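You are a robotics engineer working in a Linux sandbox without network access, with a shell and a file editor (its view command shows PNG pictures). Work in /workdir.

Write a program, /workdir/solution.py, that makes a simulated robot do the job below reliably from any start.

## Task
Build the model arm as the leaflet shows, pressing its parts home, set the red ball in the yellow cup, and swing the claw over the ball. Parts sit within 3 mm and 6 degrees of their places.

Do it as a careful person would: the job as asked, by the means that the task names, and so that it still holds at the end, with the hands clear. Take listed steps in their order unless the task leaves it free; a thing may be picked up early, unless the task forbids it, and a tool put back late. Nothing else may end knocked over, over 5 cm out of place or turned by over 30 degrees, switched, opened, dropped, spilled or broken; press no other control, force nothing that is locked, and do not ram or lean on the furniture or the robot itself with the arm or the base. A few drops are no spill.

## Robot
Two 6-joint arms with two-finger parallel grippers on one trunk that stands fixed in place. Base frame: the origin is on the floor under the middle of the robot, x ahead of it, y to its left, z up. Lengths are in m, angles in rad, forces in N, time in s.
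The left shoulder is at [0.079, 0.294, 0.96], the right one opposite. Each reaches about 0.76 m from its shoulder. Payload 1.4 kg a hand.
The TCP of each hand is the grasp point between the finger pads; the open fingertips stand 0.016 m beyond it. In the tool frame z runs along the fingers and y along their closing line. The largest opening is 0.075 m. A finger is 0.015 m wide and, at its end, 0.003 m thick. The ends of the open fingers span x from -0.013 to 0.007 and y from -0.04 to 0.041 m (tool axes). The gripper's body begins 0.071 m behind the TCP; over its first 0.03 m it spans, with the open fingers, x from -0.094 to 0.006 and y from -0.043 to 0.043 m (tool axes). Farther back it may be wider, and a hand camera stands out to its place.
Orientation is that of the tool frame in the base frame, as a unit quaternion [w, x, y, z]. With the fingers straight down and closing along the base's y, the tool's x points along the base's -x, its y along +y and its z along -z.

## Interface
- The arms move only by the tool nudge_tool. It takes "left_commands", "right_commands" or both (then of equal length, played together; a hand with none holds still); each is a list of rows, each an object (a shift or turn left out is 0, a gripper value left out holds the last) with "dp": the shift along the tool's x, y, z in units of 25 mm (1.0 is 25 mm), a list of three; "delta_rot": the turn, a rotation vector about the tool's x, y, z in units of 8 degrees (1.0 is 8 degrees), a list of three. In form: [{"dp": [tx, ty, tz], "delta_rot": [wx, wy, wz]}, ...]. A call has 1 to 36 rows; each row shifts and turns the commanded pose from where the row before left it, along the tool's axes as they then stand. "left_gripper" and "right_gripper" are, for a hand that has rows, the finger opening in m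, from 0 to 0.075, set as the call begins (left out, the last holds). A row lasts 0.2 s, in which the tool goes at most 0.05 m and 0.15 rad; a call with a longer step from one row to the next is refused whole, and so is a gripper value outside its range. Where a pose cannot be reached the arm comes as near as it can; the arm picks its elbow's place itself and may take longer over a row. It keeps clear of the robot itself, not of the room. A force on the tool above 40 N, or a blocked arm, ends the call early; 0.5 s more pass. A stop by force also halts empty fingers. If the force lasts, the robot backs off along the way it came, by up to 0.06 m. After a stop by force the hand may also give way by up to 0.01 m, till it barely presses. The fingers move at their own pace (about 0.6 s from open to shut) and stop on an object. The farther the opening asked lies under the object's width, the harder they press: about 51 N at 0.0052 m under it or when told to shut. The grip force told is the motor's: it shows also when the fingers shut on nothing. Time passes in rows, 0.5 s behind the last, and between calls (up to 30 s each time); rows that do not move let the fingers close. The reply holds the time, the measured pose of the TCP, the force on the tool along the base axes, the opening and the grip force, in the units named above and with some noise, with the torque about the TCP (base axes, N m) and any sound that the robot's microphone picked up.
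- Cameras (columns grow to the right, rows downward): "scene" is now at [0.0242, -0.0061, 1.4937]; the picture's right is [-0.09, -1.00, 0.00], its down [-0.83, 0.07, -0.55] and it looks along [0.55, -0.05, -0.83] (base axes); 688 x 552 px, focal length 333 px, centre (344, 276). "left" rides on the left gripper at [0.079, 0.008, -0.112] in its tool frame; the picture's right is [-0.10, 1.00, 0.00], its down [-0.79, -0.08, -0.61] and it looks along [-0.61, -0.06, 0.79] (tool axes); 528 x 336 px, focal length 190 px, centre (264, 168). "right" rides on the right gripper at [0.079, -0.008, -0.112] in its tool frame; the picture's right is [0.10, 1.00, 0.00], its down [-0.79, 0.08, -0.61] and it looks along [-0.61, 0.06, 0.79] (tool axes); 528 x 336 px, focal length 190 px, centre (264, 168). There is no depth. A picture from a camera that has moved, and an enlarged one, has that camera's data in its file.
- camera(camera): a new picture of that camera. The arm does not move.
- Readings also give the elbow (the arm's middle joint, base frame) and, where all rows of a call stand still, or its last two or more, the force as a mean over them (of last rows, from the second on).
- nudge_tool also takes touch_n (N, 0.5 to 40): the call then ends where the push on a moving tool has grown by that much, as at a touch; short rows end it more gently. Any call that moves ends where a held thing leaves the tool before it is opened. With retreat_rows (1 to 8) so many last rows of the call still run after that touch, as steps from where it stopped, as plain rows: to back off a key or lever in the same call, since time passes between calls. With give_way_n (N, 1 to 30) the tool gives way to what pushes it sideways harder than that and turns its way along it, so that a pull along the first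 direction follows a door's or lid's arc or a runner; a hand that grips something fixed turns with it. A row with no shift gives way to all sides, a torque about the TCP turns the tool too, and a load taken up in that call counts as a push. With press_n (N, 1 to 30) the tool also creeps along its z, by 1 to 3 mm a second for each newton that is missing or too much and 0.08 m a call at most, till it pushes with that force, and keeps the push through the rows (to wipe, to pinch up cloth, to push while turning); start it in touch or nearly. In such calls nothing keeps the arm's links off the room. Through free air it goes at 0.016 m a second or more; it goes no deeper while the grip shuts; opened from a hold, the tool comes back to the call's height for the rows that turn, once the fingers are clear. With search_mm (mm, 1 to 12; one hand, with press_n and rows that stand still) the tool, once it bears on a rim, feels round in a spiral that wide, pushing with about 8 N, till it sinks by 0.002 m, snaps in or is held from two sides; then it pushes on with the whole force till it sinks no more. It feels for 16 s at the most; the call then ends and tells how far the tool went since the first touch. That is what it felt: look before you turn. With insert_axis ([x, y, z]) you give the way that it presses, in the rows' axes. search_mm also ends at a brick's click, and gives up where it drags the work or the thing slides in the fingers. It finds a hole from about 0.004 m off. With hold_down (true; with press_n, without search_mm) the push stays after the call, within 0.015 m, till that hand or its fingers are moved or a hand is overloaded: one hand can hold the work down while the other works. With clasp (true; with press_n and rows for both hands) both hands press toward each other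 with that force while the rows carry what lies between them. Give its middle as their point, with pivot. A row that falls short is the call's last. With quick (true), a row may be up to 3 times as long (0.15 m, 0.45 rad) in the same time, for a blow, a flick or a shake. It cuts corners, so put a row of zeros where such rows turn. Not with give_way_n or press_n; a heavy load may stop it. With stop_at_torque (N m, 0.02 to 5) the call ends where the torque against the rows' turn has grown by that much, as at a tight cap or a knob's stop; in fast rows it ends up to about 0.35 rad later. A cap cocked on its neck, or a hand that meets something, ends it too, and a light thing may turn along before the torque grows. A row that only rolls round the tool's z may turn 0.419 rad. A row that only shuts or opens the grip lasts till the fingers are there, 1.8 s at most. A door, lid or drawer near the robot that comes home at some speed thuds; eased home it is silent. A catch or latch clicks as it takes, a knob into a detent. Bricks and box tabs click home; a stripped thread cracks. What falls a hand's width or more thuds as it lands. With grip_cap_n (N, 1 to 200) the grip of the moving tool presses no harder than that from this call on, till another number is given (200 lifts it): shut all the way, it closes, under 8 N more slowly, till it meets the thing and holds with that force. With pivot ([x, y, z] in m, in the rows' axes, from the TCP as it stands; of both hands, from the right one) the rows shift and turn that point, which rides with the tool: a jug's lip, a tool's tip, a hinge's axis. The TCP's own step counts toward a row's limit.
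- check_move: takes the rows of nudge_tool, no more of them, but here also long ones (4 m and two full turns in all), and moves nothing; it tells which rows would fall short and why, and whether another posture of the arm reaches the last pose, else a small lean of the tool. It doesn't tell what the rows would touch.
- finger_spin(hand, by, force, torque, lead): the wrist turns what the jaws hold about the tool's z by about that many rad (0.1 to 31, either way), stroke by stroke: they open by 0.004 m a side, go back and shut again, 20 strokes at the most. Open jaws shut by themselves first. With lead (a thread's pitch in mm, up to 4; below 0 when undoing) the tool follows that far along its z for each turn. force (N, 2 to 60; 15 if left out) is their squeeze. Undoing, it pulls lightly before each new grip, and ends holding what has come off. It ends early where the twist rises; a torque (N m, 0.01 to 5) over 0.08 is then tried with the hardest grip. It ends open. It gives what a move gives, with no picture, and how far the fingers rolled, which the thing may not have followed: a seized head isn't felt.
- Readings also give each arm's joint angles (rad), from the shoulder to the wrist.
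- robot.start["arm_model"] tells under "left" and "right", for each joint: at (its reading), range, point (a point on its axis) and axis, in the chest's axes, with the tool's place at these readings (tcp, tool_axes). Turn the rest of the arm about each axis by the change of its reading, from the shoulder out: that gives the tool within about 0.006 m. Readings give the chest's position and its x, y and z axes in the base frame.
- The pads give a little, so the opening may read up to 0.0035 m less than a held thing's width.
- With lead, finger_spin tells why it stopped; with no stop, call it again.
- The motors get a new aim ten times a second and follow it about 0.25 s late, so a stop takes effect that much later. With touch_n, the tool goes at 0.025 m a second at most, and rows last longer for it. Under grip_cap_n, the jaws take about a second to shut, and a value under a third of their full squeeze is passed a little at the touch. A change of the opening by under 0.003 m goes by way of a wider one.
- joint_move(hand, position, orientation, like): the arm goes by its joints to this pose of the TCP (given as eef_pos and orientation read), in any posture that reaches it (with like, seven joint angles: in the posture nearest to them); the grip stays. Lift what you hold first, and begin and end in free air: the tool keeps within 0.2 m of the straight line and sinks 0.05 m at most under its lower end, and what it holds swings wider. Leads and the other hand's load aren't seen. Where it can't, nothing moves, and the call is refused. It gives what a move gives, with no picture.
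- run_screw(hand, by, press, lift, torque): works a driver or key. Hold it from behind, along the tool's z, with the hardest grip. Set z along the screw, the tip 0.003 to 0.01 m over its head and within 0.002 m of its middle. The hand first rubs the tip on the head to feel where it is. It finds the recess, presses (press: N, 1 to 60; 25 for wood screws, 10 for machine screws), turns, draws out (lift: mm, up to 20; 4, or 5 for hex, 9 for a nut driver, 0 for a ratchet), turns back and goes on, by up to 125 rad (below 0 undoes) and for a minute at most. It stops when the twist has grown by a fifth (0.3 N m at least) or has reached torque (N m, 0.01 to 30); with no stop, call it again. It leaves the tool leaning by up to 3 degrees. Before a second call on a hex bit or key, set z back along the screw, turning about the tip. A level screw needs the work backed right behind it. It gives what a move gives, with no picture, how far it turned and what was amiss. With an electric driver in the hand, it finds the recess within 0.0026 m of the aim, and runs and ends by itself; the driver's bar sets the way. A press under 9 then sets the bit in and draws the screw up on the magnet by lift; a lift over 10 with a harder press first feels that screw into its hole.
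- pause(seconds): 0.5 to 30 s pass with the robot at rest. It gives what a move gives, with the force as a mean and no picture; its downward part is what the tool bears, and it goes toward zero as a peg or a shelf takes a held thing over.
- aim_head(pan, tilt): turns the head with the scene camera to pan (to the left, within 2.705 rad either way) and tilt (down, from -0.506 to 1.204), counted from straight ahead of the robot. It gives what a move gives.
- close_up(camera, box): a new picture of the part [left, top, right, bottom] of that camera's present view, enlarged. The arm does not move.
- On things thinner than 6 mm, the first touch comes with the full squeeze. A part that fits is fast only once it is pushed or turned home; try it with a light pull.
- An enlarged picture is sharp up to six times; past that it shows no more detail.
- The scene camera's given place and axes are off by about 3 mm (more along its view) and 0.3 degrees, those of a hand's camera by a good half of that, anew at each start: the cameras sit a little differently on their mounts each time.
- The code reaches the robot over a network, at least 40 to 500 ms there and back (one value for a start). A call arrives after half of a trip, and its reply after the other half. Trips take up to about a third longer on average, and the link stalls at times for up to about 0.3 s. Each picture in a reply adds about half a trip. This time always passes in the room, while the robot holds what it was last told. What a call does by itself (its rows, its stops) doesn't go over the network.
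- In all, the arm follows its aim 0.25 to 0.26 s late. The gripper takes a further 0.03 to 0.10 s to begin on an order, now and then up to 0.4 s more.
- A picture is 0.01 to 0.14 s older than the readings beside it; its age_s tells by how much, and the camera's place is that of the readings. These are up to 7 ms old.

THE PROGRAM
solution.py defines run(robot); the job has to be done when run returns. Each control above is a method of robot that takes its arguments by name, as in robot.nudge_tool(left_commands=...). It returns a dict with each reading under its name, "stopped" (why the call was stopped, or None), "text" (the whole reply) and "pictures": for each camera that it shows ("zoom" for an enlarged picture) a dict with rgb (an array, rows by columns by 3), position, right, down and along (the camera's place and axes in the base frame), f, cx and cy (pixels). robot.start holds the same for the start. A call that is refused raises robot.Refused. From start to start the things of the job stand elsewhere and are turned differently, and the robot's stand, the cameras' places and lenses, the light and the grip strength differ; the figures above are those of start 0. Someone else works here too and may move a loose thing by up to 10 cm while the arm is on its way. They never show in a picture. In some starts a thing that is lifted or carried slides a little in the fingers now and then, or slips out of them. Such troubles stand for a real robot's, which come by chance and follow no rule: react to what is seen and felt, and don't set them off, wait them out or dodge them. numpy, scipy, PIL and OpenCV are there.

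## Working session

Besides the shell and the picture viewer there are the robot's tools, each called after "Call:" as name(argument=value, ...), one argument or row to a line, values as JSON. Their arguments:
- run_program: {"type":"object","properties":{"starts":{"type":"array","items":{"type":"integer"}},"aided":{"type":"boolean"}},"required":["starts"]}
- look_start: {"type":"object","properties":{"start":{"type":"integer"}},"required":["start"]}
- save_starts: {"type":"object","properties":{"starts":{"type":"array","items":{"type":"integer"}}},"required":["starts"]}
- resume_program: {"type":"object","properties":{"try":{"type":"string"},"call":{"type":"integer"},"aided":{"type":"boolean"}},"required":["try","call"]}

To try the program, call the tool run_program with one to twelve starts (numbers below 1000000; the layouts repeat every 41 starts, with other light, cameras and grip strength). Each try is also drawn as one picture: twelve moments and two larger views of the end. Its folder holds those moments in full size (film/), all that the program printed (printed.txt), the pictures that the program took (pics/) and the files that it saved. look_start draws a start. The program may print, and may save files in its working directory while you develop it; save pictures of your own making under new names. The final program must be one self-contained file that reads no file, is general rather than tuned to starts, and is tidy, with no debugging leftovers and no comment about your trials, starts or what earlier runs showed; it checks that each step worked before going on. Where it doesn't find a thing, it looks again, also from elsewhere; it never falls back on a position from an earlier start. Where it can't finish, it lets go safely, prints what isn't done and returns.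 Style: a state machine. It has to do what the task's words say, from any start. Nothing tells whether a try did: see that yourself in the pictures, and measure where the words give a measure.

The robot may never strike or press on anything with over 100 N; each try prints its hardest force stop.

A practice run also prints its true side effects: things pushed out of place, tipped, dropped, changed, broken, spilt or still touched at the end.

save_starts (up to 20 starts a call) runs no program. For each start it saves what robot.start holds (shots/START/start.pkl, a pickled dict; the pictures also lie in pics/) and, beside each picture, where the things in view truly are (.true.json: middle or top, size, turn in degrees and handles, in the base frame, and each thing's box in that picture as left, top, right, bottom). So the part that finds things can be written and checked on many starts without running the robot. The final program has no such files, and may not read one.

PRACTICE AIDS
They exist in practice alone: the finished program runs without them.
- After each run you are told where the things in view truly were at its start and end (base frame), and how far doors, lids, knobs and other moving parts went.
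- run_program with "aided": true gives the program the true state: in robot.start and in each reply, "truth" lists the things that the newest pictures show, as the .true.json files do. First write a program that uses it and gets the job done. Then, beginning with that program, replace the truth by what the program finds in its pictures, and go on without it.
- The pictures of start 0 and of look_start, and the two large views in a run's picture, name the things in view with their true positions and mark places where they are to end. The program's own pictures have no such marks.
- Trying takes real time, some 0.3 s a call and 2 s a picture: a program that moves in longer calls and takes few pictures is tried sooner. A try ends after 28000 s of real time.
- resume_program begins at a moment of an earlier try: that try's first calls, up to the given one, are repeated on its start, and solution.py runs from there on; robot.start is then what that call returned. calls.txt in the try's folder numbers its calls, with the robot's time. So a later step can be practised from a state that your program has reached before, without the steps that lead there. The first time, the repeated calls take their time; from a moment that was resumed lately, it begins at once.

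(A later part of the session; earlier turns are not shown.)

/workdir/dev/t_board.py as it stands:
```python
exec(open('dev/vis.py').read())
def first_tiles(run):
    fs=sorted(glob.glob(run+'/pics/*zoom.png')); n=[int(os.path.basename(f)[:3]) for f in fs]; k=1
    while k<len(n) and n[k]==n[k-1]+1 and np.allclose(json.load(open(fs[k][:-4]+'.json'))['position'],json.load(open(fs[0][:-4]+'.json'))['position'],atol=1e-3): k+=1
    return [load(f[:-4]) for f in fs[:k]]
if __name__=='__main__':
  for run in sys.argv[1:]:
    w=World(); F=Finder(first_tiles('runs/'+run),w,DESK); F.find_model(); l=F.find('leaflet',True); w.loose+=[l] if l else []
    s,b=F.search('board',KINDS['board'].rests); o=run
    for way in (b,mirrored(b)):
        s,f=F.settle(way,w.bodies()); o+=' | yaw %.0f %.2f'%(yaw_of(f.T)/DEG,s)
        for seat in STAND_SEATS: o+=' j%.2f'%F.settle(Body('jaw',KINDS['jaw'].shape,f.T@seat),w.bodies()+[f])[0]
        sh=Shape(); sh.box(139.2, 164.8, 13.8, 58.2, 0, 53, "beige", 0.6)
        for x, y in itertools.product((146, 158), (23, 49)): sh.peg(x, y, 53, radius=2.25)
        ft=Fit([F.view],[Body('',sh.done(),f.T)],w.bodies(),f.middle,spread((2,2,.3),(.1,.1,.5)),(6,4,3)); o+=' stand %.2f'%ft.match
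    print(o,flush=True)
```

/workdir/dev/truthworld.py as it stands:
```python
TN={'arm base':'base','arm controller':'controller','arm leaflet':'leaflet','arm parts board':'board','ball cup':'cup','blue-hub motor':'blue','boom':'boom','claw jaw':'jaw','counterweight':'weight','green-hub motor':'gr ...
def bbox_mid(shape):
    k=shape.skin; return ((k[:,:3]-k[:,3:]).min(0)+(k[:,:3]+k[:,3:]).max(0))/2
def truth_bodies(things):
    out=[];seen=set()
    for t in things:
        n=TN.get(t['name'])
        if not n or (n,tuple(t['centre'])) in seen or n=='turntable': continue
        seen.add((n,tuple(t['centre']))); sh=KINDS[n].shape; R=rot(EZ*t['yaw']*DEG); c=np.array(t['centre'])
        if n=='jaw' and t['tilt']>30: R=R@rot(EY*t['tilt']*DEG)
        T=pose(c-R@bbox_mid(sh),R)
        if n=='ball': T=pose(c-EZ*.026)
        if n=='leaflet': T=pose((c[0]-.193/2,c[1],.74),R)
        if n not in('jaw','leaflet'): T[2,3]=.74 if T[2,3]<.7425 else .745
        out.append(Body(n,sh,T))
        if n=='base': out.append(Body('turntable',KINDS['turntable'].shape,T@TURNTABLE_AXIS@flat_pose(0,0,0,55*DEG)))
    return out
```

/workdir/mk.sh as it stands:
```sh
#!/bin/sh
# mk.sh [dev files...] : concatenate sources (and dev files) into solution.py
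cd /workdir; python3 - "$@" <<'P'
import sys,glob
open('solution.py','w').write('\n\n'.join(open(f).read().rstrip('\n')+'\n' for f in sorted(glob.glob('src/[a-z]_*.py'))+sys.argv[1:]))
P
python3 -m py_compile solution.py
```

```bash
cd /workdir && cat src/l_job.py && cat src/j_skills.py
```

```text
# ---------------------------------------------------------------------------------------------
# The job, as a state machine
# ---------------------------------------------------------------------------------------------

class Job:
    """Each state is a method that does its work and gives the next state."""

    MOST_TROUBLES, MOST_MOVES = 8, 24

    def __init__(self, robot):
        self.robot, self.world = robot, World()
        self.hands = [Hand(robot, side, self.world) for side in ("left", "right")]
        for hand, partner in zip(self.hands, self.hands[::-1]):
            hand.partner = partner
        self.part, self.route, self.step = None, None, None
        self.misgivings, self.troubles, self.moves, self.searches, self.sought = {}, 0, 0, 0, []

    def run(self):
        state = State.BEGIN
        while state is not State.DONE:
            try:
                state = getattr(self, state.name.lower())()
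            except (Trouble, self.robot.Refused) as trouble:
                print(f"Trouble: {trouble}.")
                self.troubles += 1
                state = State.RECOVER if self.troubles <= self.MOST_TROUBLES else State.GIVE_UP

    def hand_for(self, hold):
        hold.arm.partner.park()
        return hold.arm

    def look_at_desk(self):
        for hand in self.hands:
            hand.park()
        view = View(self.robot.camera(camera="scene")["pictures"]["scene"])
        views = [View(self.robot.close_up(camera="scene", box=box.tolist())["pictures"]["zoom"])
                 for box in tiles(view, DESK, self.world.floor)]
        Finder(views, self.world, DESK).survey()

    def missing_parts(self):
        return [name for name in self.world.missing() if KINDS[name].holds]

    def begin(self):
        for hand in self.hands:
            hand.jump(PARKED)
            hand.parked = True
        self.robot.aim_head(pan=-0.04, tilt=0.98)
        return State.SURVEY

    def survey(self):
        self.look_at_desk()
        if self.part in self.world.loose and self.part.middle[2] < self.world.floor + 0.055:
            return State.EXAMINE
        return State.SEARCH if set(self.missing_parts()) - set(self.sought) else State.CHOOSE

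    def look_over(self, spot, reach):
        hand = min((hand for hand in self.hands if not hand.load), key=lambda hand: norm(hand.chain.points[0] - spot))
        hand.look_over(np.r_[spot[:2], self.world.floor], (1.2, -1.2, 0.0)[self.searches % 3], reach)

    def examine(self):
        """Forget how the part that gave trouble was taken to lie, and find it anew from close by."""
        part, self.part = self.part, None
        self.world.loose.remove(part)
        for _ in range(2):
            if part.name in self.missing_parts():
                self.look_over(part.middle, 0.09)
                self.searches += 1
        if part.name not in self.missing_parts():
            return State.CHOOSE
        self.world.refuted.append(part.middle)
        return State.SURVEY

    def search(self):
        """Look for missing parts with the hands: over the board, over the base and beyond their ends."""
        plates, self.sought = [body.middle for body in self.world.bodies() if body.name in PLATES], self.missing_parts()
        middle, along = np.mean(plates, axis=0), unit(plates[0] - plates[-1] + 1e-6 * EY)
        for way_along in (0.06, 0.28, -0.16, -0.38, 0.5):
            if self.missing_parts():
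                self.look_over(middle + way_along * along, 0.17)
        self.searches += 1
        return State.CHOOSE

    def choose(self):
        world, self.moves, self.part = self.world, self.moves + 1, None
        if self.moves > self.MOST_MOVES:
            return State.GIVE_UP
        if not world.to_do():
            self.route = swing_route(world, self.hands, 0.0, self.misgivings)
            return State.SWING if abs(world.swing()) > SWING_SLACK else State.VERIFY
        self.step = world.to_do()[0]
        if not any(body.name == self.step.kind for body in world.loose + world.carried):
            self.sought, world.refuted, world.least_score = [], [], 0.4
            raise Trouble(f"the {self.step.name} is not to be found")
        self.part, self.route = next_route(world, self.hands, self.misgivings)
        if not self.route.state:
            raise Trouble(f"there is no way to bring the {self.step.name} to its place")
        return self.route.state

    def pick(self):
        self.hand_for(*self.route.holds).pick(self.part, *self.route.holds)
        return State.CHOOSE

    def stage(self):
        self.hand_for(*self.route.holds).lay_down(*self.route.holds)
        return State.CHOOSE

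    def hand_over(self):
        give, take = self.route.holds
        self.hand_for(give).partner.take_over(give, take)
        return State.CHOOSE

    def mount(self):
        self.hand_for(*self.route.holds).fit_part(self.step, *self.route.holds)
        return State.INSPECT

    def inspect(self):
        self.route.holds[0].arm.inspect(self.step)
        print(f"The {self.step.name} is in place.")
        self.misgivings, self.troubles, self.moves, self.world.least_score = {}, 0, 0, 0.5
        return State.CHOOSE

    def swing(self):
        if not self.route.state:
            raise Trouble("there is no way to swing the claw")
        self.hand_for(self.route.holds[0]).push_boom(self.route.holds[0], self.route.angle)
        return State.CHOOSE

    def verify(self):
        """With the hands clear, see from the head that all is in place and that the claw is over the ball."""
        self.look_at_desk()
        if self.world.to_do() or abs(self.world.swing()) > 2 * SWING_SLACK:
            return State.CHOOSE
        print(f"The model is built, and the claw stands {abs(self.world.swing()) / DEG:.1f} degrees off the cup.")
        for name in self.world.unseen:
            print(f"Not confirmed: the {name} does not show on its seat.")
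        return State.DONE

    def recover(self):
        for hold in self.route.holds if self.route else ():
            grasp = hold.arm.grasp if hold.grasp.taken else hold.grasp
            for key in ((hold.arm, grasp), (hold.arm, grasp.width)):
                self.misgivings[key] = self.misgivings.get(key, 0) + 1.0
            hold.arm.failures += 1
        self.route = None
        for hand in self.hands:
            hand.withdraw()
        return State.SURVEY

    def give_up(self):
        """Put down what is held, draw the hands back and tell what is left."""
        for hand in self.hands:
            with contextlib.suppress(Trouble, self.robot.Refused):
                hand.withdraw()
            for looking in (True, False, False):
                with contextlib.suppress(Trouble, self.robot.Refused):
                    if hand.load:
                        router = Router(self.world, self.hands, hand.load, self.step, {})
                        for hold in router.from_hand(hand, router.anywhere).holds:
                            hand.lay_down(hold, looking)
            with contextlib.suppress(Trouble, self.robot.Refused):
                hand.park()
        print("Not done: " + ", ".join([step.name for step in self.world.to_do()] + ["swinging the claw"]) + ".")
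        return State.DONE


def run(robot):
    Job(robot).run()
# ---------------------------------------------------------------------------------------------
# What a hand can do
# ---------------------------------------------------------------------------------------------

PARKED = np.array([-1.02, 0.31, 1.51, 1.33, 1.57, -1.02])
ROUGH = np.r_[1.3 * MM, 1.3 * MM, 1.3 * MM, 2.5 * DEG, 2.5 * DEG, 2.5 * DEG]
FINE = np.r_[0.55 * MM, 0.55 * MM, 0.1 * MM, 1.8 * DEG, 1.8 * DEG, 1.0 * DEG]
SLIDES = [np.r_[x * MM, 0, z * MM, EY * turn * DEG]
          for turn, x, z in itertools.product((0, -6, 6, -13, 13, -21, 21, -30, 30), (0, -5, 5), (0, 5, 10))]
SWING_SLACK = 0.5 * DEG
FEELERS = np.array([(0, 0, 0), (0, 0, 0), (1, 0, 0), (-1, 0, 0), (0, 1, 0), (0, -1, 0)]) * 1.5 * MM


def locate(view, bodies, others, centre, scatter):
    """The fit of bodies whose place in a picture is uncertain by scatter."""
    lever, prior = centre - view.eye, np.linalg.inv(scatter)
    fit = Fit([view], bodies, others, centre, prior, (12, 7, 4, 3))
    if fit.match < 0.7:
        blur = 3.5 * np.sqrt(np.linalg.eigvalsh(scatter[:3, :3])[-1]) / norm(lever)
        turn = search_turn(view, bodies, others, np.clip(blur, 2.5 * DEG, 9 * DEG))
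        second = Fit([view], bodies, others, centre, prior, (20, 12, 7, 4, 3), np.r_[np.cross(turn, lever), turn])
        fit = second if second.match > fit.match + 0.02 else fit
    return fit


def around(point, radius):
    return point + radius * np.array([EX, -EX, EY, -EY])


class Hand(Arm):
    """An arm that sees and handles the things of a world."""

    def __init__(self, robot, hand, world):
        super().__init__(robot, hand)
        self.world, self.partner = world, None
        self.parked, self.gape = False, 0.075
        self.grasp, self.first_grip, self.load_match, self.seat_error = None, None, 1.0, np.eye(4)
        self.failures = 0

    def other_arm(self):
        other = self.partner
        return [] if other.parked else other.bodies(other.q, other.opening) + ([other.held] if other.load else [])

    def blinds(self):
        """What of the robot can hide things from this hand's camera."""
        return gripper(self.T, self.opening, FINGER)[:3] + [body for body in self.other_arm() if body.name not in KINDS]

    def travel(self, goal, opening=None):
        self.parked = False
        q = self.attainable(self.chain.solve(goal)[0]) if goal.ndim == 2 else goal
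        self.follow(way(self, q, self.world.scene(extra=self.other_arm())), opening)

    def park(self):
        if not self.parked:
            self.travel(PARKED)
            self.jump(PARKED)
            self.parked = True

    def first_free(self, poses, opening):
        """The first of some poses that is within reach and clear of things, or else the last."""
        scene = self.world.scene()
        return next((T for T in poses if self.chain.solve(T)[1] > 0.04 and scene.hand_clearance(T, opening) > 8 * MM),
                    poses[-1])

    def look(self, points, margin):
        """A picture from the hand, enlarged to show the points."""
        camera, middle = self.camera, points.mean(0)
        camera.T = self.T @ self.mount
        pixels = np.clip(camera.project(points), 0, camera.size)
        margin += 2 * np.sqrt(np.trace(self.scatter(middle)[:3, :3]))
        margin *= camera.f / norm(middle - camera.eye)
        size = np.clip(((np.ptp(pixels, axis=0) + 2 * margin) / camera.size).max(), 1 / 3, 0.85) * camera.size
        corner = np.clip((pixels.min(0) + pixels.max(0) - size) / 2, 0, camera.size - size)
        return self.picture(np.r_[corner, corner + size])

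    def find_self(self, view, bodies, centre, least=60):
        """Correct where the hand is taken to be, by known bodies in its picture. Tells if enough of them is in view."""
        bodies = [body for body in bodies if body.name != "leaflet"]
        others = [body for body in self.world.bodies() if body not in bodies] + self.blinds()
        others += [self.held] if self.load else []
        if len(Outline(view, bodies, others)) < least:
            return False
        scatter = self.scatter(centre)
        fit = locate(view, bodies, others, centre, scatter)
        surprise = fit.step @ np.linalg.solve(scatter + np.linalg.inv(spread(2, 1)), fit.step)
        if fit.match < 0.3 or surprise > 30:
            self.forget()
            raise Trouble(f"the {self.hand} camera does not show things where they were seen")
        self.correct(inverse(fit.motion) @ self.T, centre, np.linalg.inv(fit.information))
        view.T = self.T @ self.mount
        return True

    def find_part(self, part, known=False):
        """Look at a loose part and its surroundings, and correct its pose: little, if it is known from close by."""
        view = self.look(skin(part), 30 * MM)
        self.find_self(view, self.world.bodies(), part.middle)
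        others = self.blinds() + self.world.bodies(part)
        if colours(view, part, others)[2] < 0.25:
            return
        fit = Fit([view], [part], others, part.middle, spread((1.2, 1.2, 0.7), (0.7, 0.7, 1.2)), (12, 7, 4, 3))
        if not known or fit.match < 0.42:
            free = locate(view, [part], others, part.middle, np.linalg.inv(spread((3, 3, 1), (1.5, 1.5, 4))))
            fit = free if free.match > fit.match + 0.03 or (free.count > 100 and free.match > 0.7) else fit
        shifts = np.arange(14 * MM, 0.6 * part.shape.radius, 12 * MM) if fit.match < 0.8 else ()
        for shift, side in itertools.product(shifts, (1, -1)):
            slid = Fit([view], [part], others, part.middle, spread((12, 12, 1), 1.5), (20, 12, 7, 4, 3),
                       np.r_[side * shift * lengthwise(part), 0, 0, 0])
            fit = slid if slid.match > max(fit.match + 0.08, 0.6) and slid.count > 0.8 * fit.count else fit
        found = part.at(fit.motion @ part.T)
        match = fit.match * (1 if known or fit.match > 0.6 else novelty(view, found, others))
        if match * (1 if known or match > 0.75 else distinctness(view, found, others)) < 0.42:
            raise Trouble(f"the {part.name} does not show as it was seen")
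        part.T = found.T
        if norm(fit.step[:3]) > 10 * MM:
            raise Trouble(f"the {part.name} lies {norm(fit.step[:3]) / MM:.0f} mm from where it was seen")

    def find_load(self, view):
        """Correct how the load lies in the fingers. That it has slid, and more so turned, needs good evidence."""
        T, others, play = self.T, self.blinds() + self.world.bodies(), self.grasp.play

        def fitted(grip, shift, turn, start=np.zeros(6)):
            held = self.load.at(T @ grip)
            fit = Fit([view], [held], others, T[:3, 3], spread((shift, 2, shift), (1, turn, play), T[:3, :3]),
                      (12, 7, 4, 3), np.r_[T[:3, :3] @ start[:3], T[:3, :3] @ start[3:]])
            return fit.match, inverse(T) @ fit.motion @ held.T

        match, self.grip = fitted(self.first_grip, 1.3, 1.5, gap(np.eye(4), self.grip @ inverse(self.first_grip)))
        needed, before = match + 0.13, self.grip
        slides = [np.r_[unit(self.mount[:3, 3]) * nearer * MM, 0, 0, 0] for nearer in (3, -3)]
        if match < min(0.6, self.load_match - 0.1):
            slides += [np.r_[0, 0, 0, EZ * share * play * DEG] for share in (-2, 2, -4, 4) if play > 1] + SLIDES
        for slide in slides:
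            turn = norm(slide[3:])
            if needed + turn < 0.95:
                slid, grip = fitted(pose(slide[:3], rot(slide[3:])) @ before, 4, 3 if turn else 1.5)
                if slid > max(needed + turn, 0.45):
                    match, needed, self.grip, self.first_grip = slid, slid - turn + 0.03, grip, grip
        self.load_match = match

    def look_at_load(self, place=None, needed=True):
        """A picture of the load near the fingers, and of a place; the grip is corrected by it."""
< truncated lines 309-381 >
...(1, 0, 1, 0, 1, 0)
        if norm(off[:3]) > 8 * MM:
            raise Trouble(f"the {self.hand} hand stays {norm(off[:3]) / MM:.0f} mm short of the {part.name}")
        self.play([self.aim], 0.0)
        if self.opening < 2 * MM:
            self.world.refuted.append(part.middle)
        if not -6 * MM < self.opening - grasp.width < 4 * MM:
            raise Trouble(f"the {self.hand} fingers shut to {self.opening / MM:.0f} mm on the {part.name}")
        self.load, self.grasp, self.load_match, self.failures = part, grasp, 1.0, 0
        self.grip = self.first_grip = inverse(grasp.T @ pose(off[:3], rot(off[3:])))

    def sees_load(self):
        return self.load_match >= 0.25

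    def has_lost_load(self):
        return self.load is not None and self.opening < self.grasp.width - 7 * MM

    def let_go(self, gape):
        self.play([self.aim], gape)
        self.load, self.gape = None, gape

    def leave_loose(self, gape):
        part = self.load
        self.let_go(gape)
        self.world.carried.remove(part)
        self.world.loose.append(part)

    def draw_off(self, board, gape):
        """Wiggle the load up off the pegs of the board's stand. If it jams on them, let it down and grip it anew."""
        start, seat = self.T, self.held.T[:3, 3]
        circles = [*ring(0, 0, 0.8 * MM, 8)] * 2 + [(0, 0)] * 4
        spiral = np.array([shifted(start, (x, y, (turn + 1) * 1.1 * MM)) for turn, (x, y) in enumerate(circles)])
        for _ in range(3):
            self.follow([self.attainable(q) for q in self.chain.solve(spiral)[0]])
            view = self.look_at_load(seat, needed=False)
            others = self.blinds() + [self.held] + self.world.bodies(board)
            fits = [Fit([view], [board], others, seat, spread((2, 2, 4), 1.5), (12, 7, 4, 3),
                        np.r_[EZ * lift * MM, 0, 0, 0]) for lift in (0, 6, 12, 18)]
            lifted = max(fits, key=lambda fit: fit.match + 0.03 * (fit is fits[0])).step[2]
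            if lifted < 4 * MM and self.T[2, 3] > start[2, 3] + 12 * MM:
                return
            self.go(start, 0.004)
            self.play([self.aim], gape)
            self.trim(start, ROUGH)
            self.play([self.aim], 0.0)
        self.leave_loose(gape)
        raise Trouble("the jaw sticks on the pegs of its stand")

    def pick(self, part, hold):
        part.T, tool, self.gape = hold.part, inverse(hold.part) @ hold.T, hold.gape
        self.travel(self.first_free([outer(hold.T, share) for share in (2.2, 1.6, 1.0)], hold.gape), hold.gape)
        self.find_part(part)
        for share, within in ((0.6, ROUGH * (1.3, 1.3, 3, 1, 1, 1)), (0.0, ROUGH)):
            self.go(outer(part.T @ tool, share), 0.008 + 0.012 * share)
            self.find_part(part, known=True)
            self.trim(outer(part.T @ tool, share), within, 3 if share else 4)
        self.shut_on(part, hold.grasp)
        self.world.loose.remove(part)
        self.world.carried.append(part)
        up = raised(self.T, 12 * MM)
        for board in self.world.stands_under(part):
            self.draw_off(board, hold.gape)
            up = raised(self.T, 2 * MM)
        above = self.first_free([raised(up, 0.03), raised(up, 0.015), outer(up, 0.6)], self.opening)
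        self.follow(np.r_[self.line(up, 0.004), self.line(above, 0.012, up)])
        self.check_grip()

    def hover(self, T, least, target=None):
        """Carry the load to above a pose of the tool, and a little aside if it would hide a target from there."""
        def shows(tool):
            self.camera.T = tool @ self.mount
            blinds = gripper(tool, self.opening, FINGER)[:3] + [self.load.at(tool @ self.grip)]
            return len(Outline(self.camera, [target], blinds)) > 90

        poses = [raised(T, least + more) for more in (0.03, 0.018, 0.008, 0)]
        if target and not shows(poses[0]):
            aside = [tool @ pose(EY * side) for tool in poses[:2] for side in (0.03, -0.03, 0.045, -0.045)]
            poses = list(filter(shows, aside)) + poses
        scene = self.world.scene()
        clear = [tool for tool in poses if scene.clearance(self.load.at(tool @ self.grip)) > 3 * MM]
        self.travel(self.first_free(clear or poses, self.opening))

    def lay_down(self, hold, looking=True):
        part, place = self.load, hold.part[:3, 3]
        self.hover(hold.T, 12 * MM)
        for height in (7 * MM, 0.0):
            if looking:
                self.find_self(self.look_at_load(place, needed=False), self.world.bodies(), place)
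            goal = raised(hold.T @ inverse(self.grip @ hold.grasp.T), height)
            self.go(goal, 0.006)
            self.trim(goal, ROUGH * (2, 2, 1, 1, 1, 2), 2)
        self.press(raised(self.T, -1.5 * MM), place, 1.0)
        part.T = shifted(hold.part, (self.T[:3, 3] - goal[:3, 3]) * (1, 1, 0))
        self.relax(rows=2)
        self.leave_loose(hold.gape)
        self.go(outer(self.T))
        self.find_part(part)

    def take_over(self, give, take):
        """Take the load out of the other hand."""
        giver = self.partner
        giver.travel(give.T)
        giver.look_at_load()
        part, self.gape = giver.load, take.gape
        part.T = giver.held.T
        self.travel(backed(part.T @ take.grasp.T, 0.06), take.gape)
        scatter = self.scatter(part.middle) + giver.scatter(part.middle) + np.linalg.inv(spread(2, 1))
        for back in (0.04, 0.018, 0.0, 0.0):
            view = self.look(skin(part), 20 * MM + 2 * np.sqrt(scatter[0, 0]))
            fit = locate(view, [part], self.blinds(), part.middle, scatter)
            if fit.match < 0.35:
                raise Trouble(f"the {part.name} does not show in the other hand")
            part.T = fit.motion @ part.T
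            scatter = np.linalg.inv(spread(2, 1.2)) + (scatter if fit.match < 0.6 else np.linalg.inv(fit.information))
            goal = backed(part.T @ take.grasp.T, back)
            if norm(gap(self.T, goal)[:3]) > 6 * MM:
                self.go(goal, 0.008)
            if back < 0.03:
                self.trim(goal, ROUGH, 2)
            if norm(gap(self.T, goal)[:3]) > 12 * MM:
                raise Trouble(f"the {self.hand} hand is held up on its way to the {part.name}")
        self.shut_on(part, take.grasp)
        giver.relax(rows=2)
        giver.let_go(give.gape)
        giver.go(backed(giver.T, 0.05), 0.008)
        giver.park()
        self.check_grip()

    def align(self, step, feeler):
        """Hover with the holes of the load over their pegs; gives the pose of the seat."""
        within = FINE * (1, 1, 1, 1, 1, 8 if len(KINDS[step.kind].turns) > 1 else 1)
        for _ in range(5):
            seat = shifted(self.find_seat(step), feeler)
            goal, local = raised(seat, step.travel) @ inverse(self.grip), self.grip[:3, 3]
            far = self.held.T[2, 3] > seat[2, 3] + step.travel + 10 * MM or norm(gap(self.T, goal)[3:]) > 6 * DEG
            if far:
                lower = self.chain.forward(self.dropped(self.chain.solve(goal)[0], local,
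                                                        seat[2, 3] + step.travel + 6 * MM))
                if not self.descend(lower):
                    raise Trouble(f"the {step.name} is held up on its way down")
            elif self.line_up(goal, local, within) < 1.5 * MM:
                break
        return seat

    def height_over(self, seat):
        return self.held.T[2, 3] - seat[2, 3]

    def find_pegs(self, step, seat):
        """Let the load down, and wiggle it if it stands on its pegs. Tells if they have gone into its holes."""
        landing = self.dropped(self.q, self.grip[:3, 3], seat[2, 3] + step.travel - 2 * MM)
        entry = raised(seat, step.travel - 4 * MM) @ inverse(self.grip)
        for force, radius in ((1.0, 0), (3.0, 0), (3.0, 1.2 * MM), (3.0, 2.4 * MM)):
            if radius:
                self.wiggle(entry, seat[:3, 3], min(force, step.force), radius)
            else:
                self.lean(landing, seat[:3, 3], min(force, step.force))
            if self.snapped or self.height_over(seat) < max(step.travel - 4.5 * MM, 3 * MM):
                return True
        return False

    def press_home(self, step, seat):
        """Press the load down its pegs, ever harder. Tells if it snapped in and stays so, or came down all the way."""
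        force = 2.0
        while force <= step.force and not self.snapped:
            before = self.height_over(seat)
            self.press(raised(seat, max(before - 5 * MM, 0)) @ inverse(self.grip), seat[:3, 3], force)
            force += 2.0 * (before - self.height_over(seat) < 1.5 * MM)
        down = self.height_over(seat) < 1.5 * MM
        self.relax(rows=2)
        return self.snapped or (down and not step.snaps)

    def grip_anew(self, seat, gape):
        """Let a load that is on its pegs settle, and take it again: higher, if the fingertips may keep it up."""
        low = lowest(FINGER, self.T) < self.held.T[2, 3] + 5 * MM
        self.play([self.aim], gape)
        if low:
            self.go(raised(self.T, 3 * MM), 0.004)
        self.play([self.aim], 0.0)
        self.grip = self.first_grip = inverse(self.T) @ seat

    def is_fast(self):
        """Try the load with a light pull."""
        before = self.T[2, 3]
        self.go(raised(self.T, 7 * MM), 0.004)
        risen = self.T[2, 3] - before
        self.relax(rows=2)
        return risen < 2.5 * MM

    def fit_part(self, step, hold):
        """Press the load home on its seat, feeling round it if it stands on its pegs."""
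        self.seat_error, self.snapped = np.eye(4), False
        self.hover(hold.T, step.travel + 12 * MM, self.world.model[step.parent])
        for feeler in FEELERS:
            seat = self.align(step, feeler)
            if self.find_pegs(step, seat) and self.press_home(step, seat):
                break
            self.relax()
            seat = self.find_seat(step)
            off = norm(gap(seat, self.held.T)[:3])
            if off < 2.2 * MM and not step.snaps:
                break
            if off < 4.5 * MM:
                self.grip_anew(seat, hold.gape)
                if self.press_home(step, seat) or (step.snaps and self.is_fast()):
                    break
            self.go(raised(self.T, step.travel + 6 * MM - self.height_over(seat)), 0.005)
        else:
            raise Trouble(f"the {step.name} does not go home")
        part = self.load
        self.let_go(hold.gape)
        self.world.carried.remove(part)
        part.T = self.world.seat(step)
        self.world.model[step.name] = part
        self.go(outer(self.T), 0.008)

    def inspect(self, step):
        """Look at a part that has been let go. One that stands proud of its seat counts as loose again."""
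        world, part = self.world, self.world.model[step.name]
        view = self.look(skin(part)[np.linalg.norm(skin(part) - self.T[:3, 3], axis=1) < 0.15], 25 * MM)
        self.find_model(view, part.middle)
        fits = [Fit([view], [part], self.blinds() + world.bodies(part), part.T[:3, 3], spread((2, 2, 4), 2),
                    (12, 7, 4, 3), np.r_[EZ * lift * MM, 0, 0, 0]) for lift in (0, 5, 10)]
        fit = max(fits, key=lambda fit: fit.match + 0.12 * (fit is fits[0]))
        if fit.match < 0.25:
            raise Trouble(f"the {step.name} does not show on its seat")
        if fit.step[2] > 3.5 * MM and not step.snaps:
            part.T = fit.motion @ part.T
            world.loose.append(world.model.pop(step.name))
            raise Trouble(f"the {step.name} stands {fit.step[2] / MM:.0f} mm above its seat")

    def push_boom(self, hold, end):
        """Straddle the boom with open fingers and push it round to an angle."""
        world, boom = self.world, self.world.model["boom"]

        def straddling(angle, aside=0.0):
            across = EY * aside * np.sign(hold.grasp.T[1, 1])
            return world.imagined(swing=angle).model["boom"].T @ hold.grasp.T @ pose(across)

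        def check():
            view = self.look(np.r_[around(apply(boom.T, (0.1, 0, 0)), 0.07), [world.model["base"].middle]], 20 * MM)
            self.find_model(view, self.T[:3, 3], pushed=side != 0)

        self.gape, play = hold.gape, (hold.gape - hold.grasp.width) / 2
        lead, side = -2 * MM, 0
        self.travel(self.first_free([outer(hold.T, share) for share in (1.6, 1.0)], hold.gape), hold.gape)
        for share in (0.5, 0.0):
            check()
            if not self.descend(outer(straddling(world.swing()), share)):
                raise Trouble(f"the {self.hand} hand is held up on its way to the boom")
        for _ in range(16):
            check()
            now = world.swing()
            if abs(end - now) < SWING_SLACK:
                break
            lead = lead + 0.1 * abs(end - now) if side == np.sign(end - now) and abs(end - now) < 3 * DEG else -2 * MM
            side = np.sign(end - now)
            goal = now + np.clip(end - now, -14 * DEG, 14 * DEG)
            poses = [straddling(angle, side * (play + min(lead, 6 * MM)))
                     for angle in np.linspace(now, goal, int(abs(goal - now) / (2 * DEG)) + 2)]
            self.follow(self.chain.solve(np.array(poses))[0])
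            world.swing_to(goal)
        self.go(straddling(world.swing()), 0.004)
        self.go(outer(straddling(world.swing())), 0.008)

    def look_over(self, spot, roll, reach):
        """Search the desk round a spot for what is missing, from close by and with the hand rolled by an angle."""
        heading = rot(EZ * np.arctan2(*(spot - self.chain.points[0])[1::-1]))
        poses = [pose(spot + heading @ (-back, 0, height), heading @ rot(EY * (np.pi - tilt * DEG)) @ rot(EZ * roll))
                 for height in (0.21, 0.27) for back, tilt in ((0, 0), (0.03, 5), (0.06, 15), (0.1, 25), (0.16, 36))]
        scene = self.world.scene()
        poses = [T for T in poses if self.chain.solve(T)[1] > 0.06 and scene.hand_clearance(T, 0.075) > 0.025]
        if poses:
            self.partner.park()
            self.travel(poses[0], 0.075)
            self.find_self(self.look(around(spot, 0.15), 0.0), self.world.bodies(), spot)
            region = spot[[0, 0, 1, 1]] + reach * np.array([-1, 1.4, -1, 1])
            views = [self.picture(box) for box in tiles(self.camera, region, self.world.floor)]
            Finder(views, self.world, region, self.blinds()).find_missing()

    def withdraw(self):
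        """Get clear of whatever the hand was at."""
        if self.has_lost_load():
            self.world.carried.remove(self.load)
            self.load = None
        if self.parked:
            return
        if not self.load:
            self.relax(max(self.gape, self.opening), 4)
        ways = [raised(self.T, 0.035), raised(self.T, 0.015)] if self.load else [outer(self.T), backed(self.T, 0.03)]
        for T in ways:
            if self.chain.solve(T)[1] > -0.05:
                return self.go(T, 0.008)
```

```bash
cd /workdir && export OMP_NUM_THREADS=1 OPENBLAS_NUM_THREADS=1 && timeout 560 python3 dev/t_look.py 030_start47 jaw 2>&1 | tail -70
```

```text
12 0 [1, 2, 3, 4, 5, 6, 7, 8, 9] [ 0.5  -0.04  0.74] ['jaw']
     jaw 1 (6,) 0.29 [ 510. -103.  760.]
     jaw 14 (14,) 0.68 [523. -88. 762.]
  -> [] [array([ 562., -329.,  756.]), array([523., -88., 762.])] 29s
366 95 [96, 97, 98, 99] [0.54 0.07 0.74] ['jaw']
     jaw 1 (6,) 0.25 [556. -60. 756.]
     jaw 14 (14,) 0.27 [558. -61. 763.]
     jaw 14 (70,) 0.31 [681. 228. 764.]
  -> ['jaw'] [array([ 562., -329.,  756.])] 44s
366 100 [101, 102, 103, 104] [0.54 0.1  0.74] ['jaw']
     jaw 1 (6,) 0.30 [553. 189. 754.]
     jaw 14 (14,) 0.32 [655. 185. 758.]
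     jaw 14 (70,) 0.39 [645. 187. 768.]
  -> ['jaw'] [array([ 562., -329.,  756.])] 37s
533 142 [143, 144, 145, 146] [0.52 0.08 0.74] ['jaw']
     jaw 1 (6,) 0.17 [551.  80. 756.]
     jaw 14 (14,) 0.30 [648. 163. 759.]
     jaw 14 (70,) 0.34 [550. 180. 769.]
  -> ['jaw'] [] 41s
574 155 [156, 157, 158, 159] [0.58 0.19 0.74] ['jaw']
     jaw 1 (6,) 0.23 [544. 135. 756.]
     jaw 14 (14,) 0.25 [600. 220. 763.]
     jaw 14 (70,) 0.30 [616. 196. 769.]
  -> ['jaw'] [] 43s
574 160 [161, 162, 163, 164] [0.59 0.19 0.74] ['jaw']
     jaw 1 (6,) 0.15 [636. 226. 756.]
     jaw 14 (14,) 0.37 [701. 281. 769.]
     jaw 14 (70,) 0.37 [701. 281. 769.]
  -> ['jaw'] [] 29s
634 176 [177, 178, 179, 180] [0.53 0.08 0.74] ['jaw']
     jaw 1 (6,) 0.21 [557. 162. 756.]
     jaw 14 (14,) 0.42 [618. 172. 757.]
     jaw 14 (70,) 0.42 [678. 162. 758.]
  -> ['jaw'] [] 27s
679 185 [186, 187, 188, 189] [0.54 0.07 0.74] ['jaw']
     jaw 1 (6,) 0.35 [549. -63. 756.]
     jaw 14 (14,) 0.26 [677. 234. 763.]
     jaw 14 (70,) 0.35 [535.  14. 771.]
  -> ['jaw'] [] 24s
679 190 [191, 192, 193, 194] [0.54 0.1  0.74] ['jaw']
     jaw 1 (6,) 0.21 [559.  92. 756.]
     jaw 14 (14,) 0.24 [540.   2. 763.]
     jaw 14 (70,) 0.33 [540.  62. 762.]
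  -> ['jaw'] [] 24s
727 198 [199, 200, 201, 202] [0.53 0.06 0.74] ['jaw']
     jaw 1 (6,) 0.30 [552. 136. 756.]
     jaw 14 (14,) 0.67 [524. -88. 761.]
  -> [] [array([524., -88., 761.])] 11s
```

```bash
cd /workdir && cat dev/survey_runs.txt; cat dev/t_survey.py; cat dev/t_new.py; ls runs | tr '\n' ' '
```

```text
022_start0 020_start1 022_start2 016_start3 022_start4 020_start5 022_start6 022_start7 020_start8 020_start9 020_start10 022_start11 022_start12 022_start13 022_start14 022_start15 009_start16 022_start17 022_start18
exec(open('dev/t_board.py').read().split("if __name__")[0]); exec(open('dev/truthworld.py').read())
_s=Finder.search; LOG=[]
def s2(self,n,r,*a,**k):
    x=_s(self,n,r,*a,**k); LOG.append('%s%s %.2f'%(n[:4],'+' if len(r)>1 else '',x[0])); return x
Finder.search=s2
def tiles_of(run): 
    try: return first_tiles(run) or 1/0
    except Exception: return [load(f[:-4]) for f in sorted(glob.glob(run+'/pics/*zoom.png'))[:8]]
for a in sys.argv[1:]:
    a=a if '_' in a else '009_start'+a; s=int(a.split('start')[1])%41
    LOG.clear(); r='runs/'+a; t0=time.time(); w=World(); F=Finder(tiles_of(r),w,DESK)
    if os.path.exists(r+'/truth.pkl'): tb=truth_bodies(truth(r))
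    elif os.path.exists('shots/%d'%s): tb=truth_bodies([t for f in glob.glob('shots/%d/pics/*.true.json'%s) for t in (lambda d:d if isinstance(d,list) else d['things'])(json.load(open(f)))])
    else: tb=[]
    F.survey(); m=w.missing(); t1=time.time()
    bad=[]
    for t in tb:
        c=[b for b in w.bodies() if b.name==t.name and norm((b.middle-t.middle)[:2])<.022]
        if not c: bad.append(t.name)
        elif t.name not in('jaw','cup','weight','ball','turntable') and abs(gap(t.T,c[0].T)[5])>.1: bad.append(t.name+' yaw')
    print(a,'%.0fs'%(t1-t0),'missing',m,'BAD',bad,'tt %.1f'%np.degrees(gap(w.model['base'].T,w.model['turntable'].T)[5]),len(w.clutter),[l for l in LOG if float(l.split()[1])<.6],[(t.name,t.middle.round(3).tolist()) for t in tb if t.name in bad],flush=True)
    pickle.dump((w.floor,[(b.name,b.T) for b in w.loose],{n:b.T for n,b in w.model.items()},[(b.shape.solids[0]['corners']) for b in w.clutter],w.bare),open('dev/world%d.pkl'%s,'wb'))
    im=draw(F.view,w.loose+list(w.model.values()),s=1)
    for b in w.clutter: c=b.shape.solids[0]['corners']; cv2.polylines(im,[F.view.project(c[:len(c)//2]).astype(np.int32)],True,(0,255,255),3)
    cv2.imwrite('/tmp/s%d.png'%s,im)
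exec(open('dev/t_fake.py').read().split("w.model=w.imagined")[0])
exec(open('dev/show.py').read().split("exec(open('dev/vis.py').read())")[1].split("if __name__")[0])
# lengthwise on recorded picture
R=rec('029_start71'); r=[x for x in R[0] if x[0]==77][-1]; v=view_of('029_start71',R,77,r[1]); a=j.hands[1]
boom=bodies_of(r[2])[0]; w.loose=[b for b in bodies_of(r[3]) if b.name not in('base','turntable')]+[boom]; w.model={}
a.look=lambda *k:v; a.find_self=lambda *k:True; a.blinds=lambda:blinds_of(v)
try: a.find_part(boom,True); print('no trouble')
except Trouble as e: print(e)
del a.look,a.find_self,a.blinds
# draw off
w=world(13); j.world=w
for h in j.hands: h.world=w
jaws=[b for b in w.loose if b.name=='jaw']; print([len(w.stands_under(b)) for b in jaws]); jaw=[b for b in jaws if w.stands_under(b)][0]
P=Router(w,j.hands,jaw,STEPS[9],{}).picks(); hold=min(P.values(),key=lambda h:h.cost+h.grasp.cost); a=hold.arm; print(len(P),max(norm(gap(h.T,h.part@h.grasp.T)[3:]) for h in P.values()))
a.find_part=lambda *k,**o:None; a.check_grip=lambda:None; a.look_at_load=lambda *k,**o:v
a.pick(jaw,hold); print(gap(hold.T,a.T)*1000,a.load.name,len(w.carried))
002_start1 003_start0 004_start0 004_start1 005_start0 005_start1 006_start0 007_start0 007_start3 008_start0 009_start1 009_start10 009_start14 009_start15 009_start16 009_start2 009_start3 009_start4 009_start5 009_start6 009_start8 009_start9 010_start0 011_start0 012_start3 013_start3 014_start12 014_start3 015_start16 015_start3 016_start3 016_start8 017_start0 017_start1 017_start2 017_start3 018_start1 018_start4 018_start8 018_start9 019_start1 020_start1 020_start10 020_start4 020_start5 020_start8 020_start9 021_start1 022_start0 022_start11 022_start12 022_start13 022_start14 022_start15 022_start17 022_start18 022_start2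 022_start4 022_start6 022_start7 023_start0 023_start1 023_start11 023_start12 023_start13 023_start15 023_start16 023_start18 023_start2 023_start5 023_start6 023_start7 024_start20 024_start21 024_start22 024_start23 024_start24 024_start25 024_start26 024_start27 024_start28 024_start29 025_start0 026_start0 026_start1 027_start1 028_start27 028_start30 028_start31 028_start32 028_start33 028_start34 028_start35 028_start36 028_start37 028_start38 028_start39 028_start40 029_start30 029_start35 029_start61 029_start71 029_start76 029_start77 029_start80 029_start81 030_start112 030_start117 030_start121 030_start41 030_start43 030_start44 030_start45 030_start47 030_start50 030_start51 030_start54 030_start58 
```

```bash
cd /workdir && export OMP_NUM_THREADS=1 OPENBLAS_NUM_THREADS=1 && mkdir -p /tmp/wbak && cp dev/world*.pkl /tmp/wbak/ && (python3 dev/t_survey.py 022_start0 020_start1 022_start2 016_start3 022_start4 020_start5 022_start6 022_start7 020_start8 030_start47 > /tmp/sa.txt 2>&1 &  python3 dev/t_survey.py 020_start9 020_start10 022_start11 022_start12 022_start13 022_start14 022_start15 009_start16 022_start17 022_start18 > /tmp/sb.txt 2>&1; wait); cat /tmp/sa.txt /tmp/sb.txt | cut -c1-330
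```

```text
022_start0 19s missing [] BAD [] tt 55.1 3 [] []
020_start1 30s missing [] BAD [] tt 55.1 3 ['gree 0.51'] []
022_start2 37s missing ['blue'] BAD ['blue'] tt 54.9 3 ['blue 0.26', 'blue+ 0.32', 'blue+ 0.36'] [('blue', [0.724, 0.21, 0.76])]
016_start3 16s missing [] BAD [] tt 54.9 4 [] []
022_start4 17s missing [] BAD [] tt 55.0 4 ['blue 0.58'] []
020_start5 19s missing [] BAD [] tt 55.1 4 [] []
022_start6 47s missing ['jaw'] BAD ['jaw'] tt 55.0 3 ['jaw 0.28', 'jaw+ 0.21', 'jaw+ 0.43'] [('jaw', [0.557, -0.326, 0.751]), ('jaw', [0.518, -0.086, 0.757])]
022_start7 23s missing [] BAD [] tt 55.0 3 [] []
020_start8 23s missing [] BAD [] tt 55.1 3 [] []
030_start47 59s missing ['jaw'] BAD ['jaw'] tt 55.0 4 ['jaw 0.29', 'jaw+ 0.25', 'jaw+ 0.37'] [('jaw', [0.557, -0.326, 0.751]), ('jaw', [0.518, -0.086, 0.757])]
020_start9 18s missing [] BAD [] tt 54.9 3 [] []
020_start10 43s missing [] BAD [] tt 54.9 2 ['jaw 0.50', 'jaw+ 0.27'] []
022_start11 18s missing [] BAD [] tt 55.1 4 [] []
022_start12 17s missing [] BAD [] tt 54.9 3 [] []
022_start13 16s missing [] BAD [] tt 55.0 3 ['jaw 0.59'] []
022_start14 17s missing [] BAD [] tt 55.0 4 [] []
022_start15 18s missing [] BAD [] tt 55.0 4 [] []
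009_start16 18s missing [] BAD [] tt 55.0 3 [] []
022_start17 17s missing [] BAD [] tt 55.0 4 [] []
022_start18 20s missing [] BAD [] tt 54.9 3 [] []
```

```bash
cd /workdir && export OMP_NUM_THREADS=1 OPENBLAS_NUM_THREADS=1 && python3 dev/t_new.py 2>&1 | tail -5; ./mk.sh && python3 dev/lint.py; ./mk.sh dev/trace.py; cp -r src bak/src031
```

```text
the boom lies 31 mm from where it was seen
[1, 1]
30 0.0
[ 0.69 -0.15 56.36 -2.03 -4.78 -1.08] jaw 1
unused def examine 2866
unused def stage 2909
unused def hand_over 2913
unused def verify 2934
unused def recover 2944
unused def give_up 2955
```

Call:
run_program(
  starts=[88,42,46,48,49,52,53,55,56,57,59,60],
)

```text
start 88: the program ran to its end; ended at 1674 s after 813 calls; force stops 0; side effects: none; picture: runs/031_start88/film.png
truly, at the start (base frame, m): arm base middle [0.448, -0.3, 0.753], turned -92.0 degrees; counterweight middle [0.58, 0.215, 0.745], turned 24.0 degrees; claw jaw middle [0.556, -0.326, 0.751], turned -121.0 degrees; counterweight middle [0.43, -0.047, 0.75], turned 21.0 degrees; claw jaw middle [0.518, -0.086, 0.757], turned -167.0 degrees; red ball middle [0.423, -0.512, 0.766], turned -104.0 degrees; arm controller middle [0.459, 0.22, 0.761], turned -88.0 degrees; blue-hub motor middle [0.489, 0.078, 0.761], turned 92.0 degrees; ball cup middle [0.436, 0.044, 0.755], turned -88.0 degrees; orange-hub motor middle [0.427, 0.13, 0.766], turned -88.0 degrees; slanted strut middle [0.498, -0.01, 0.787], turned 116.0 degrees; boom middle [0.363, 0.138, 0.767], turned -88.0 degrees; green-hub motor middle [0.365, -0.027, 0.761], turned -88.0 degrees; turntable middle [0.45, -0.255, 0.766], turned to 0.0 degrees (shut 0.0, open 100.0); arm parts board middle [0.43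, 0.068, 0.774], turned -88.0 degrees; arm leaflet middle [0.645, -0.032, 0.873], turned -90.0 degrees
truly, at the end (base frame, m): arm base middle [0.447, -0.3, 0.753], turned -92.0 degrees; counterweight middle [0.45, -0.23, 0.908], turned -44.0 degrees; claw jaw middle [0.467, -0.416, 0.873], turned -93.0 degrees; counterweight middle [0.45, -0.23, 0.897], turned -139.0 degrees; claw jaw middle [0.416, -0.413, 0.873], turned 87.0 degrees; red ball middle [0.442, -0.414, 0.797], turned -114.0 degrees; arm controller middle [0.452, -0.181, 0.772], turned -92.0 degrees; blue-hub motor middle [0.396, -0.326, 0.772], turned -93.0 degrees; ball cup middle [0.442, -0.414, 0.766], turned -81.0 degrees; orange-hub motor middle [0.449, -0.255, 0.789], turned -93.0 degrees; slanted strut middle [0.448, -0.263, 0.843], turned -92.0 degrees; boom middle [0.446, -0.321, 0.897], turned -93.0 degrees; green-hub motor middle [0.447, -0.3, 0.907], turned -93.0 degrees; main keyboard first control key middle [0.337, -0.619, 0.757], slid to -0.0 (shut 0.0, open 0.004); main keyboard first system key middle [0.343, -0.642, 0.757], slid to -0.0 (shut 0.0, open 0.004); main keyboard first shift key middle [0.358, -0.623, 0.757], slid to -0.0 (shut 0.0, open 0.004)
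truly, parts that move: turntable turns from 0 (shut) to 100 (open) degrees: 0 at the start, 0 to 55.4 on the way, 55.4 at the end; main keyboard first shift key slides from 0 (shut) to 4 (open) mm: -0 at the start, -0 to -0 on the way, -0 at the end; main keyboard caps lock key slides from 0 (shut) to 4 (open) mm: -0 at the start, -0 to -0 on the way, -0 at the end; main keyboard letter a key slides from 0 (shut) to 4 (open) mm: -0 at the start, -0 to -0 on the way, -0 at the end; main keyboard first control key slides from 0 (shut) to 4 (open) mm: -0 at the start, -0 to -0 on the way, -0 at the end; main keyboard first system key slides from 0 (shut) to 4 (open) mm: -0 at the start, -0 to -0 on the way, -0 at the end; main keyboard escape key slides from 0 (shut) to 4 (open) mm: -0 at the start, -0 to -0 on the way, -0 at the end; main keyboard grave key slides from 0 (shut) to 4 (open) mm: -0 at the start, -0 to -0 on the way, -0 at the end
The cup is in place.
The blue motor is in place.
Trouble: the controller lies 12 mm from where it was seen.
The controller is in place.
Trouble: the right arm was stopped: stopped in row 9 (right hand): the held thing left the tool; the commanded pose is now the measured one.
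Trouble: the left arm was stopped: stopped in row 2 (left hand): the arm was blocked; the commanded pose is now the measured one.
The orange motor is in place.
The strut is in place.
The boom is in place.
The lower counterweight is in place.
The upper counterweight is in place.
The green motor is in place.
The left jaw is in place.
Trouble: the right arm was stopped: stopped in row 9 (right hand): the held thing left the tool; the commanded pose is now the measured one.
Trouble: the left hand stays 8 mm short of the jaw.
The right jaw is in place.
The ball is in place.
The model is built, and the claw stands 0.3 degrees off the cup.
calls 813, time 1671, cpu 592

start 42: the program ran to its end; ended at 1215 s after 601 calls; force stops 0; side effects: none; picture: runs/031_start42/film.png
truly, at the start (base frame, m): arm base middle [0.522, -0.425, 0.753], turned -2.0 degrees; counterweight middle [0.516, -0.082, 0.75], turned -72.0 degrees; claw jaw middle [0.42, -0.072, 0.756], turned -175.0 degrees; counterweight middle [0.529, -0.214, 0.745], turned -162.0 degrees; claw jaw middle [0.514, -0.292, 0.751], turned 6.0 degrees; red ball middle [0.463, -0.566, 0.766], turned -107.0 degrees; arm controller middle [0.525, 0.18, 0.761], turned -90.0 degrees; blue-hub motor middle [0.562, 0.018, 0.761], turned -69.0 degrees; ball cup middle [0.495, 0.005, 0.755], turned -90.0 degrees; orange-hub motor middle [0.49, 0.092, 0.766], turned -90.0 degrees; slanted strut middle [0.367, 0.069, 0.782], turned 89.0 degrees; boom middle [0.426, 0.102, 0.767], turned -90.0 degrees; green-hub motor middle [0.43, -0.234, 0.756], turned 168.0 degrees; turntable middle [0.477, -0.424, 0.766], turned to 0.0 degrees (shut 0.0, open 100.0); arm parts board middle [0.49, 0.03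, 0.774], turned -90.0 degrees; main keyboard grave key middle [0.459, -0.646, 0.757], slid to -0.0 (shut 0.0, open 0.004)
truly, at the end (base frame, m): arm base middle [0.522, -0.425, 0.753], turned -2.0 degrees; counterweight middle [0.452, -0.422, 0.908], turned 125.0 degrees; claw jaw middle [0.638, -0.405, 0.873], turned -3.0 degrees; counterweight middle [0.452, -0.423, 0.897], turned 118.0 degrees; claw jaw middle [0.636, -0.456, 0.873], turned 177.0 degrees; red ball middle [0.637, -0.43, 0.797], turned -35.0 degrees; arm controller middle [0.403, -0.421, 0.772], turned -2.0 degrees; blue-hub motor middle [0.548, -0.476, 0.772], turned -2.0 degrees; ball cup middle [0.637, -0.43, 0.766], turned -151.0 degrees; orange-hub motor middle [0.477, -0.424, 0.789], turned -1.0 degrees; slanted strut middle [0.485, -0.424, 0.843], turned -2.0 degrees; boom middle [0.543, -0.426, 0.897], turned -3.0 degrees; green-hub motor middle [0.522, -0.425, 0.907], turned -2.0 degrees; main keyboard first control key middle [0.387, -0.669, 0.757], slid to -0.0 (shut 0.0, open 0.004); main keyboard first system key middle [0.393, -0.692, 0.757], slid to -0.0 (shut 0.0, open 0.004); main keyboard first shift key middle [0.408, -0.673, 0.757], slid to -0.0 (shut 0.0, open 0.004)
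truly, parts that move: turntable turns from 0 (shut) to 100 (open) degrees: 0 at the start, 0 to 54.1 on the way, 54.1 at the end; main keyboard grave key slides from 0 (shut) to 4 (open) mm: -0 at the start, -0 to -0 on the way, -0 at the end; main keyboard first control key slides from 0 (shut) to 4 (open) mm: -0 at the start, -0 to -0 on the way, -0 at the end; main keyboard first system key slides from 0 (shut) to 4 (open) mm: -0 at the start, -0 to -0 on the way, -0 at the end; main keyboard first shift key slides from 0 (shut) to 4 (open) mm: -0 at the start, -0 to -0 on the way, -0 at the end; spare mouse second button slides from 0 (shut) to 1 (open) mm: -0 at the start, -0 to -0 on the way, -0 at the end; spare mouse wheel turns from 0 (shut) to 360 (open) degrees: -0 at the start, -0 to -0 on the way, -0 at the end; main keyboard escape key slides from 0 (shut) to 4 (open) mm: -0 at the start, -0 to -0 on the way, -0 at the end
The cup is in place.
The blue motor is in place.
The controller is in place.
The orange motor is in place.
The strut is in place.
The boom is in place.
The lower counterweight is in place.
The upper counterweight is in place.
The green motor is in place.
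The left jaw is in place.
The right jaw is in place.
The ball is in place.
The model is built, and the claw stands 0.0 degrees off the cup.
calls 601, time 1211, cpu 333

start 46: the program ran to its end; ended at 1303 s after 656 calls; force stops 0; side effects: none; picture: runs/031_start46/film.png
truly, at the start (base frame, m): arm base middle [0.435, -0.2, 0.753], turned -90.0 degrees; counterweight middle [0.562, 0.356, 0.745], turned -103.0 degrees; claw jaw middle [0.561, -0.317, 0.751], turned -27.0 degrees; counterweight middle [0.455, 0.08, 0.75], turned 148.0 degrees; claw jaw middle [0.303, -0.068, 0.748], turned -6.0 degrees; red ball middle [0.471, -0.4, 0.766], turned -107.0 degrees; arm controller middle [0.475, 0.33, 0.761], turned -90.0 degrees; blue-hub motor middle [0.506, 0.242, 0.761], turned -90.0 degrees; ball cup middle [0.445, 0.155, 0.755], turned -90.0 degrees; orange-hub motor middle [0.44, 0.242, 0.766], turned -90.0 degrees; slanted strut middle [0.508, 0.147, 0.787], turned -90.0 degrees; boom middle [0.376, 0.252, 0.767], turned -90.0 degrees; green-hub motor middle [0.372, 0.053, 0.761], turned 121.0 degrees; turntable middle [0.435, -0.155, 0.766], turned to 0.0 degrees (shut 0.0, open 100.0); arm parts board middle [0.44, 0.18, 0.774], turned -90.0 degrees; arm leaflet middle [0.645, 0.068, 0.873], turned -90.0 degrees
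truly, at the end (base frame, m): arm base middle [0.434, -0.2, 0.753], turned -90.0 degrees; counterweight middle [0.435, -0.13, 0.908], turned 144.0 degrees; claw jaw middle [0.407, -0.314, 0.873], turned 89.0 degrees; counterweight middle [0.435, -0.13, 0.897], turned 39.0 degrees; claw jaw middle [0.459, -0.315, 0.873], turned -91.0 degrees; red ball middle [0.434, -0.315, 0.797], turned -124.0 degrees; arm controller middle [0.435, -0.081, 0.772], turned -90.0 degrees; blue-hub motor middle [0.384, -0.227, 0.772], turned -90.0 degrees; ball cup middle [0.434, -0.315, 0.766], turned -146.0 degrees; orange-hub motor middle [0.434, -0.155, 0.789], turned -90.0 degrees; slanted strut middle [0.434, -0.163, 0.843], turned -90.0 degrees; boom middle [0.434, -0.221, 0.897], turned -91.0 degrees; green-hub motor middle [0.434, -0.2, 0.907], turned -91.0 degrees; main keyboard first alt key middle [0.35, -0.565, 0.757], slid to -0.0 (shut 0.0, open 0.004); main keyboard first system key middle [0.343, -0.542, 0.757], slid to -0.0 (shut 0.0, open 0.004); main keyboard first control key middle [0.337, -0.519, 0.757], slid to -0.0 (shut 0.0, open 0.004)
truly, parts that move: turntable turns from 0 (shut) to 100 (open) degrees: 0 at the start, 0 to 54.6 on the way, 54.6 at the end; main keyboard tab key slides from 0 (shut) to 4 (open) mm: -0 at the start, -0 to -0 on the way, -0 at the end; main keyboard digit one key slides from 0 (shut) to 4 (open) mm: -0 at the start, -0 to -0 on the way, -0 at the end; main keyboard grave key slides from 0 (shut) to 4 (open) mm: -0 at the start, -0 to -0 on the way, -0 at the end; main keyboard first alt key slides from 0 (shut) to 4 (open) mm: -0 at the start, -0 to -0 on the way, -0 at the end; main keyboard first system key slides from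 0 (shut) to 4 (open) mm: -0 at the start, -0 to -0 on the way, -0 at the end; main keyboard first control key slides from 0 (shut) to 4 (open) mm: -0 at the start, -0 to -0 on the way, -0 at the end; main keyboard escape key slides from 0 (shut) to 4 (open) mm: -0 at the start, -0 to -0 on the way, -0 at the end
The cup is in place.
The blue motor is in place.
The controller is in place.
The orange motor is in place.
The strut is in place.
The boom is in place.
The lower counterweight is in place.
The upper counterweight is in place.
Trouble: the right arm was stopped: stopped in row 9 (right hand): the held thing left the tool; the commanded pose is now the measured one.
The green motor is in place.
The left jaw is in place.
Trouble: there is no free way for the right arm.
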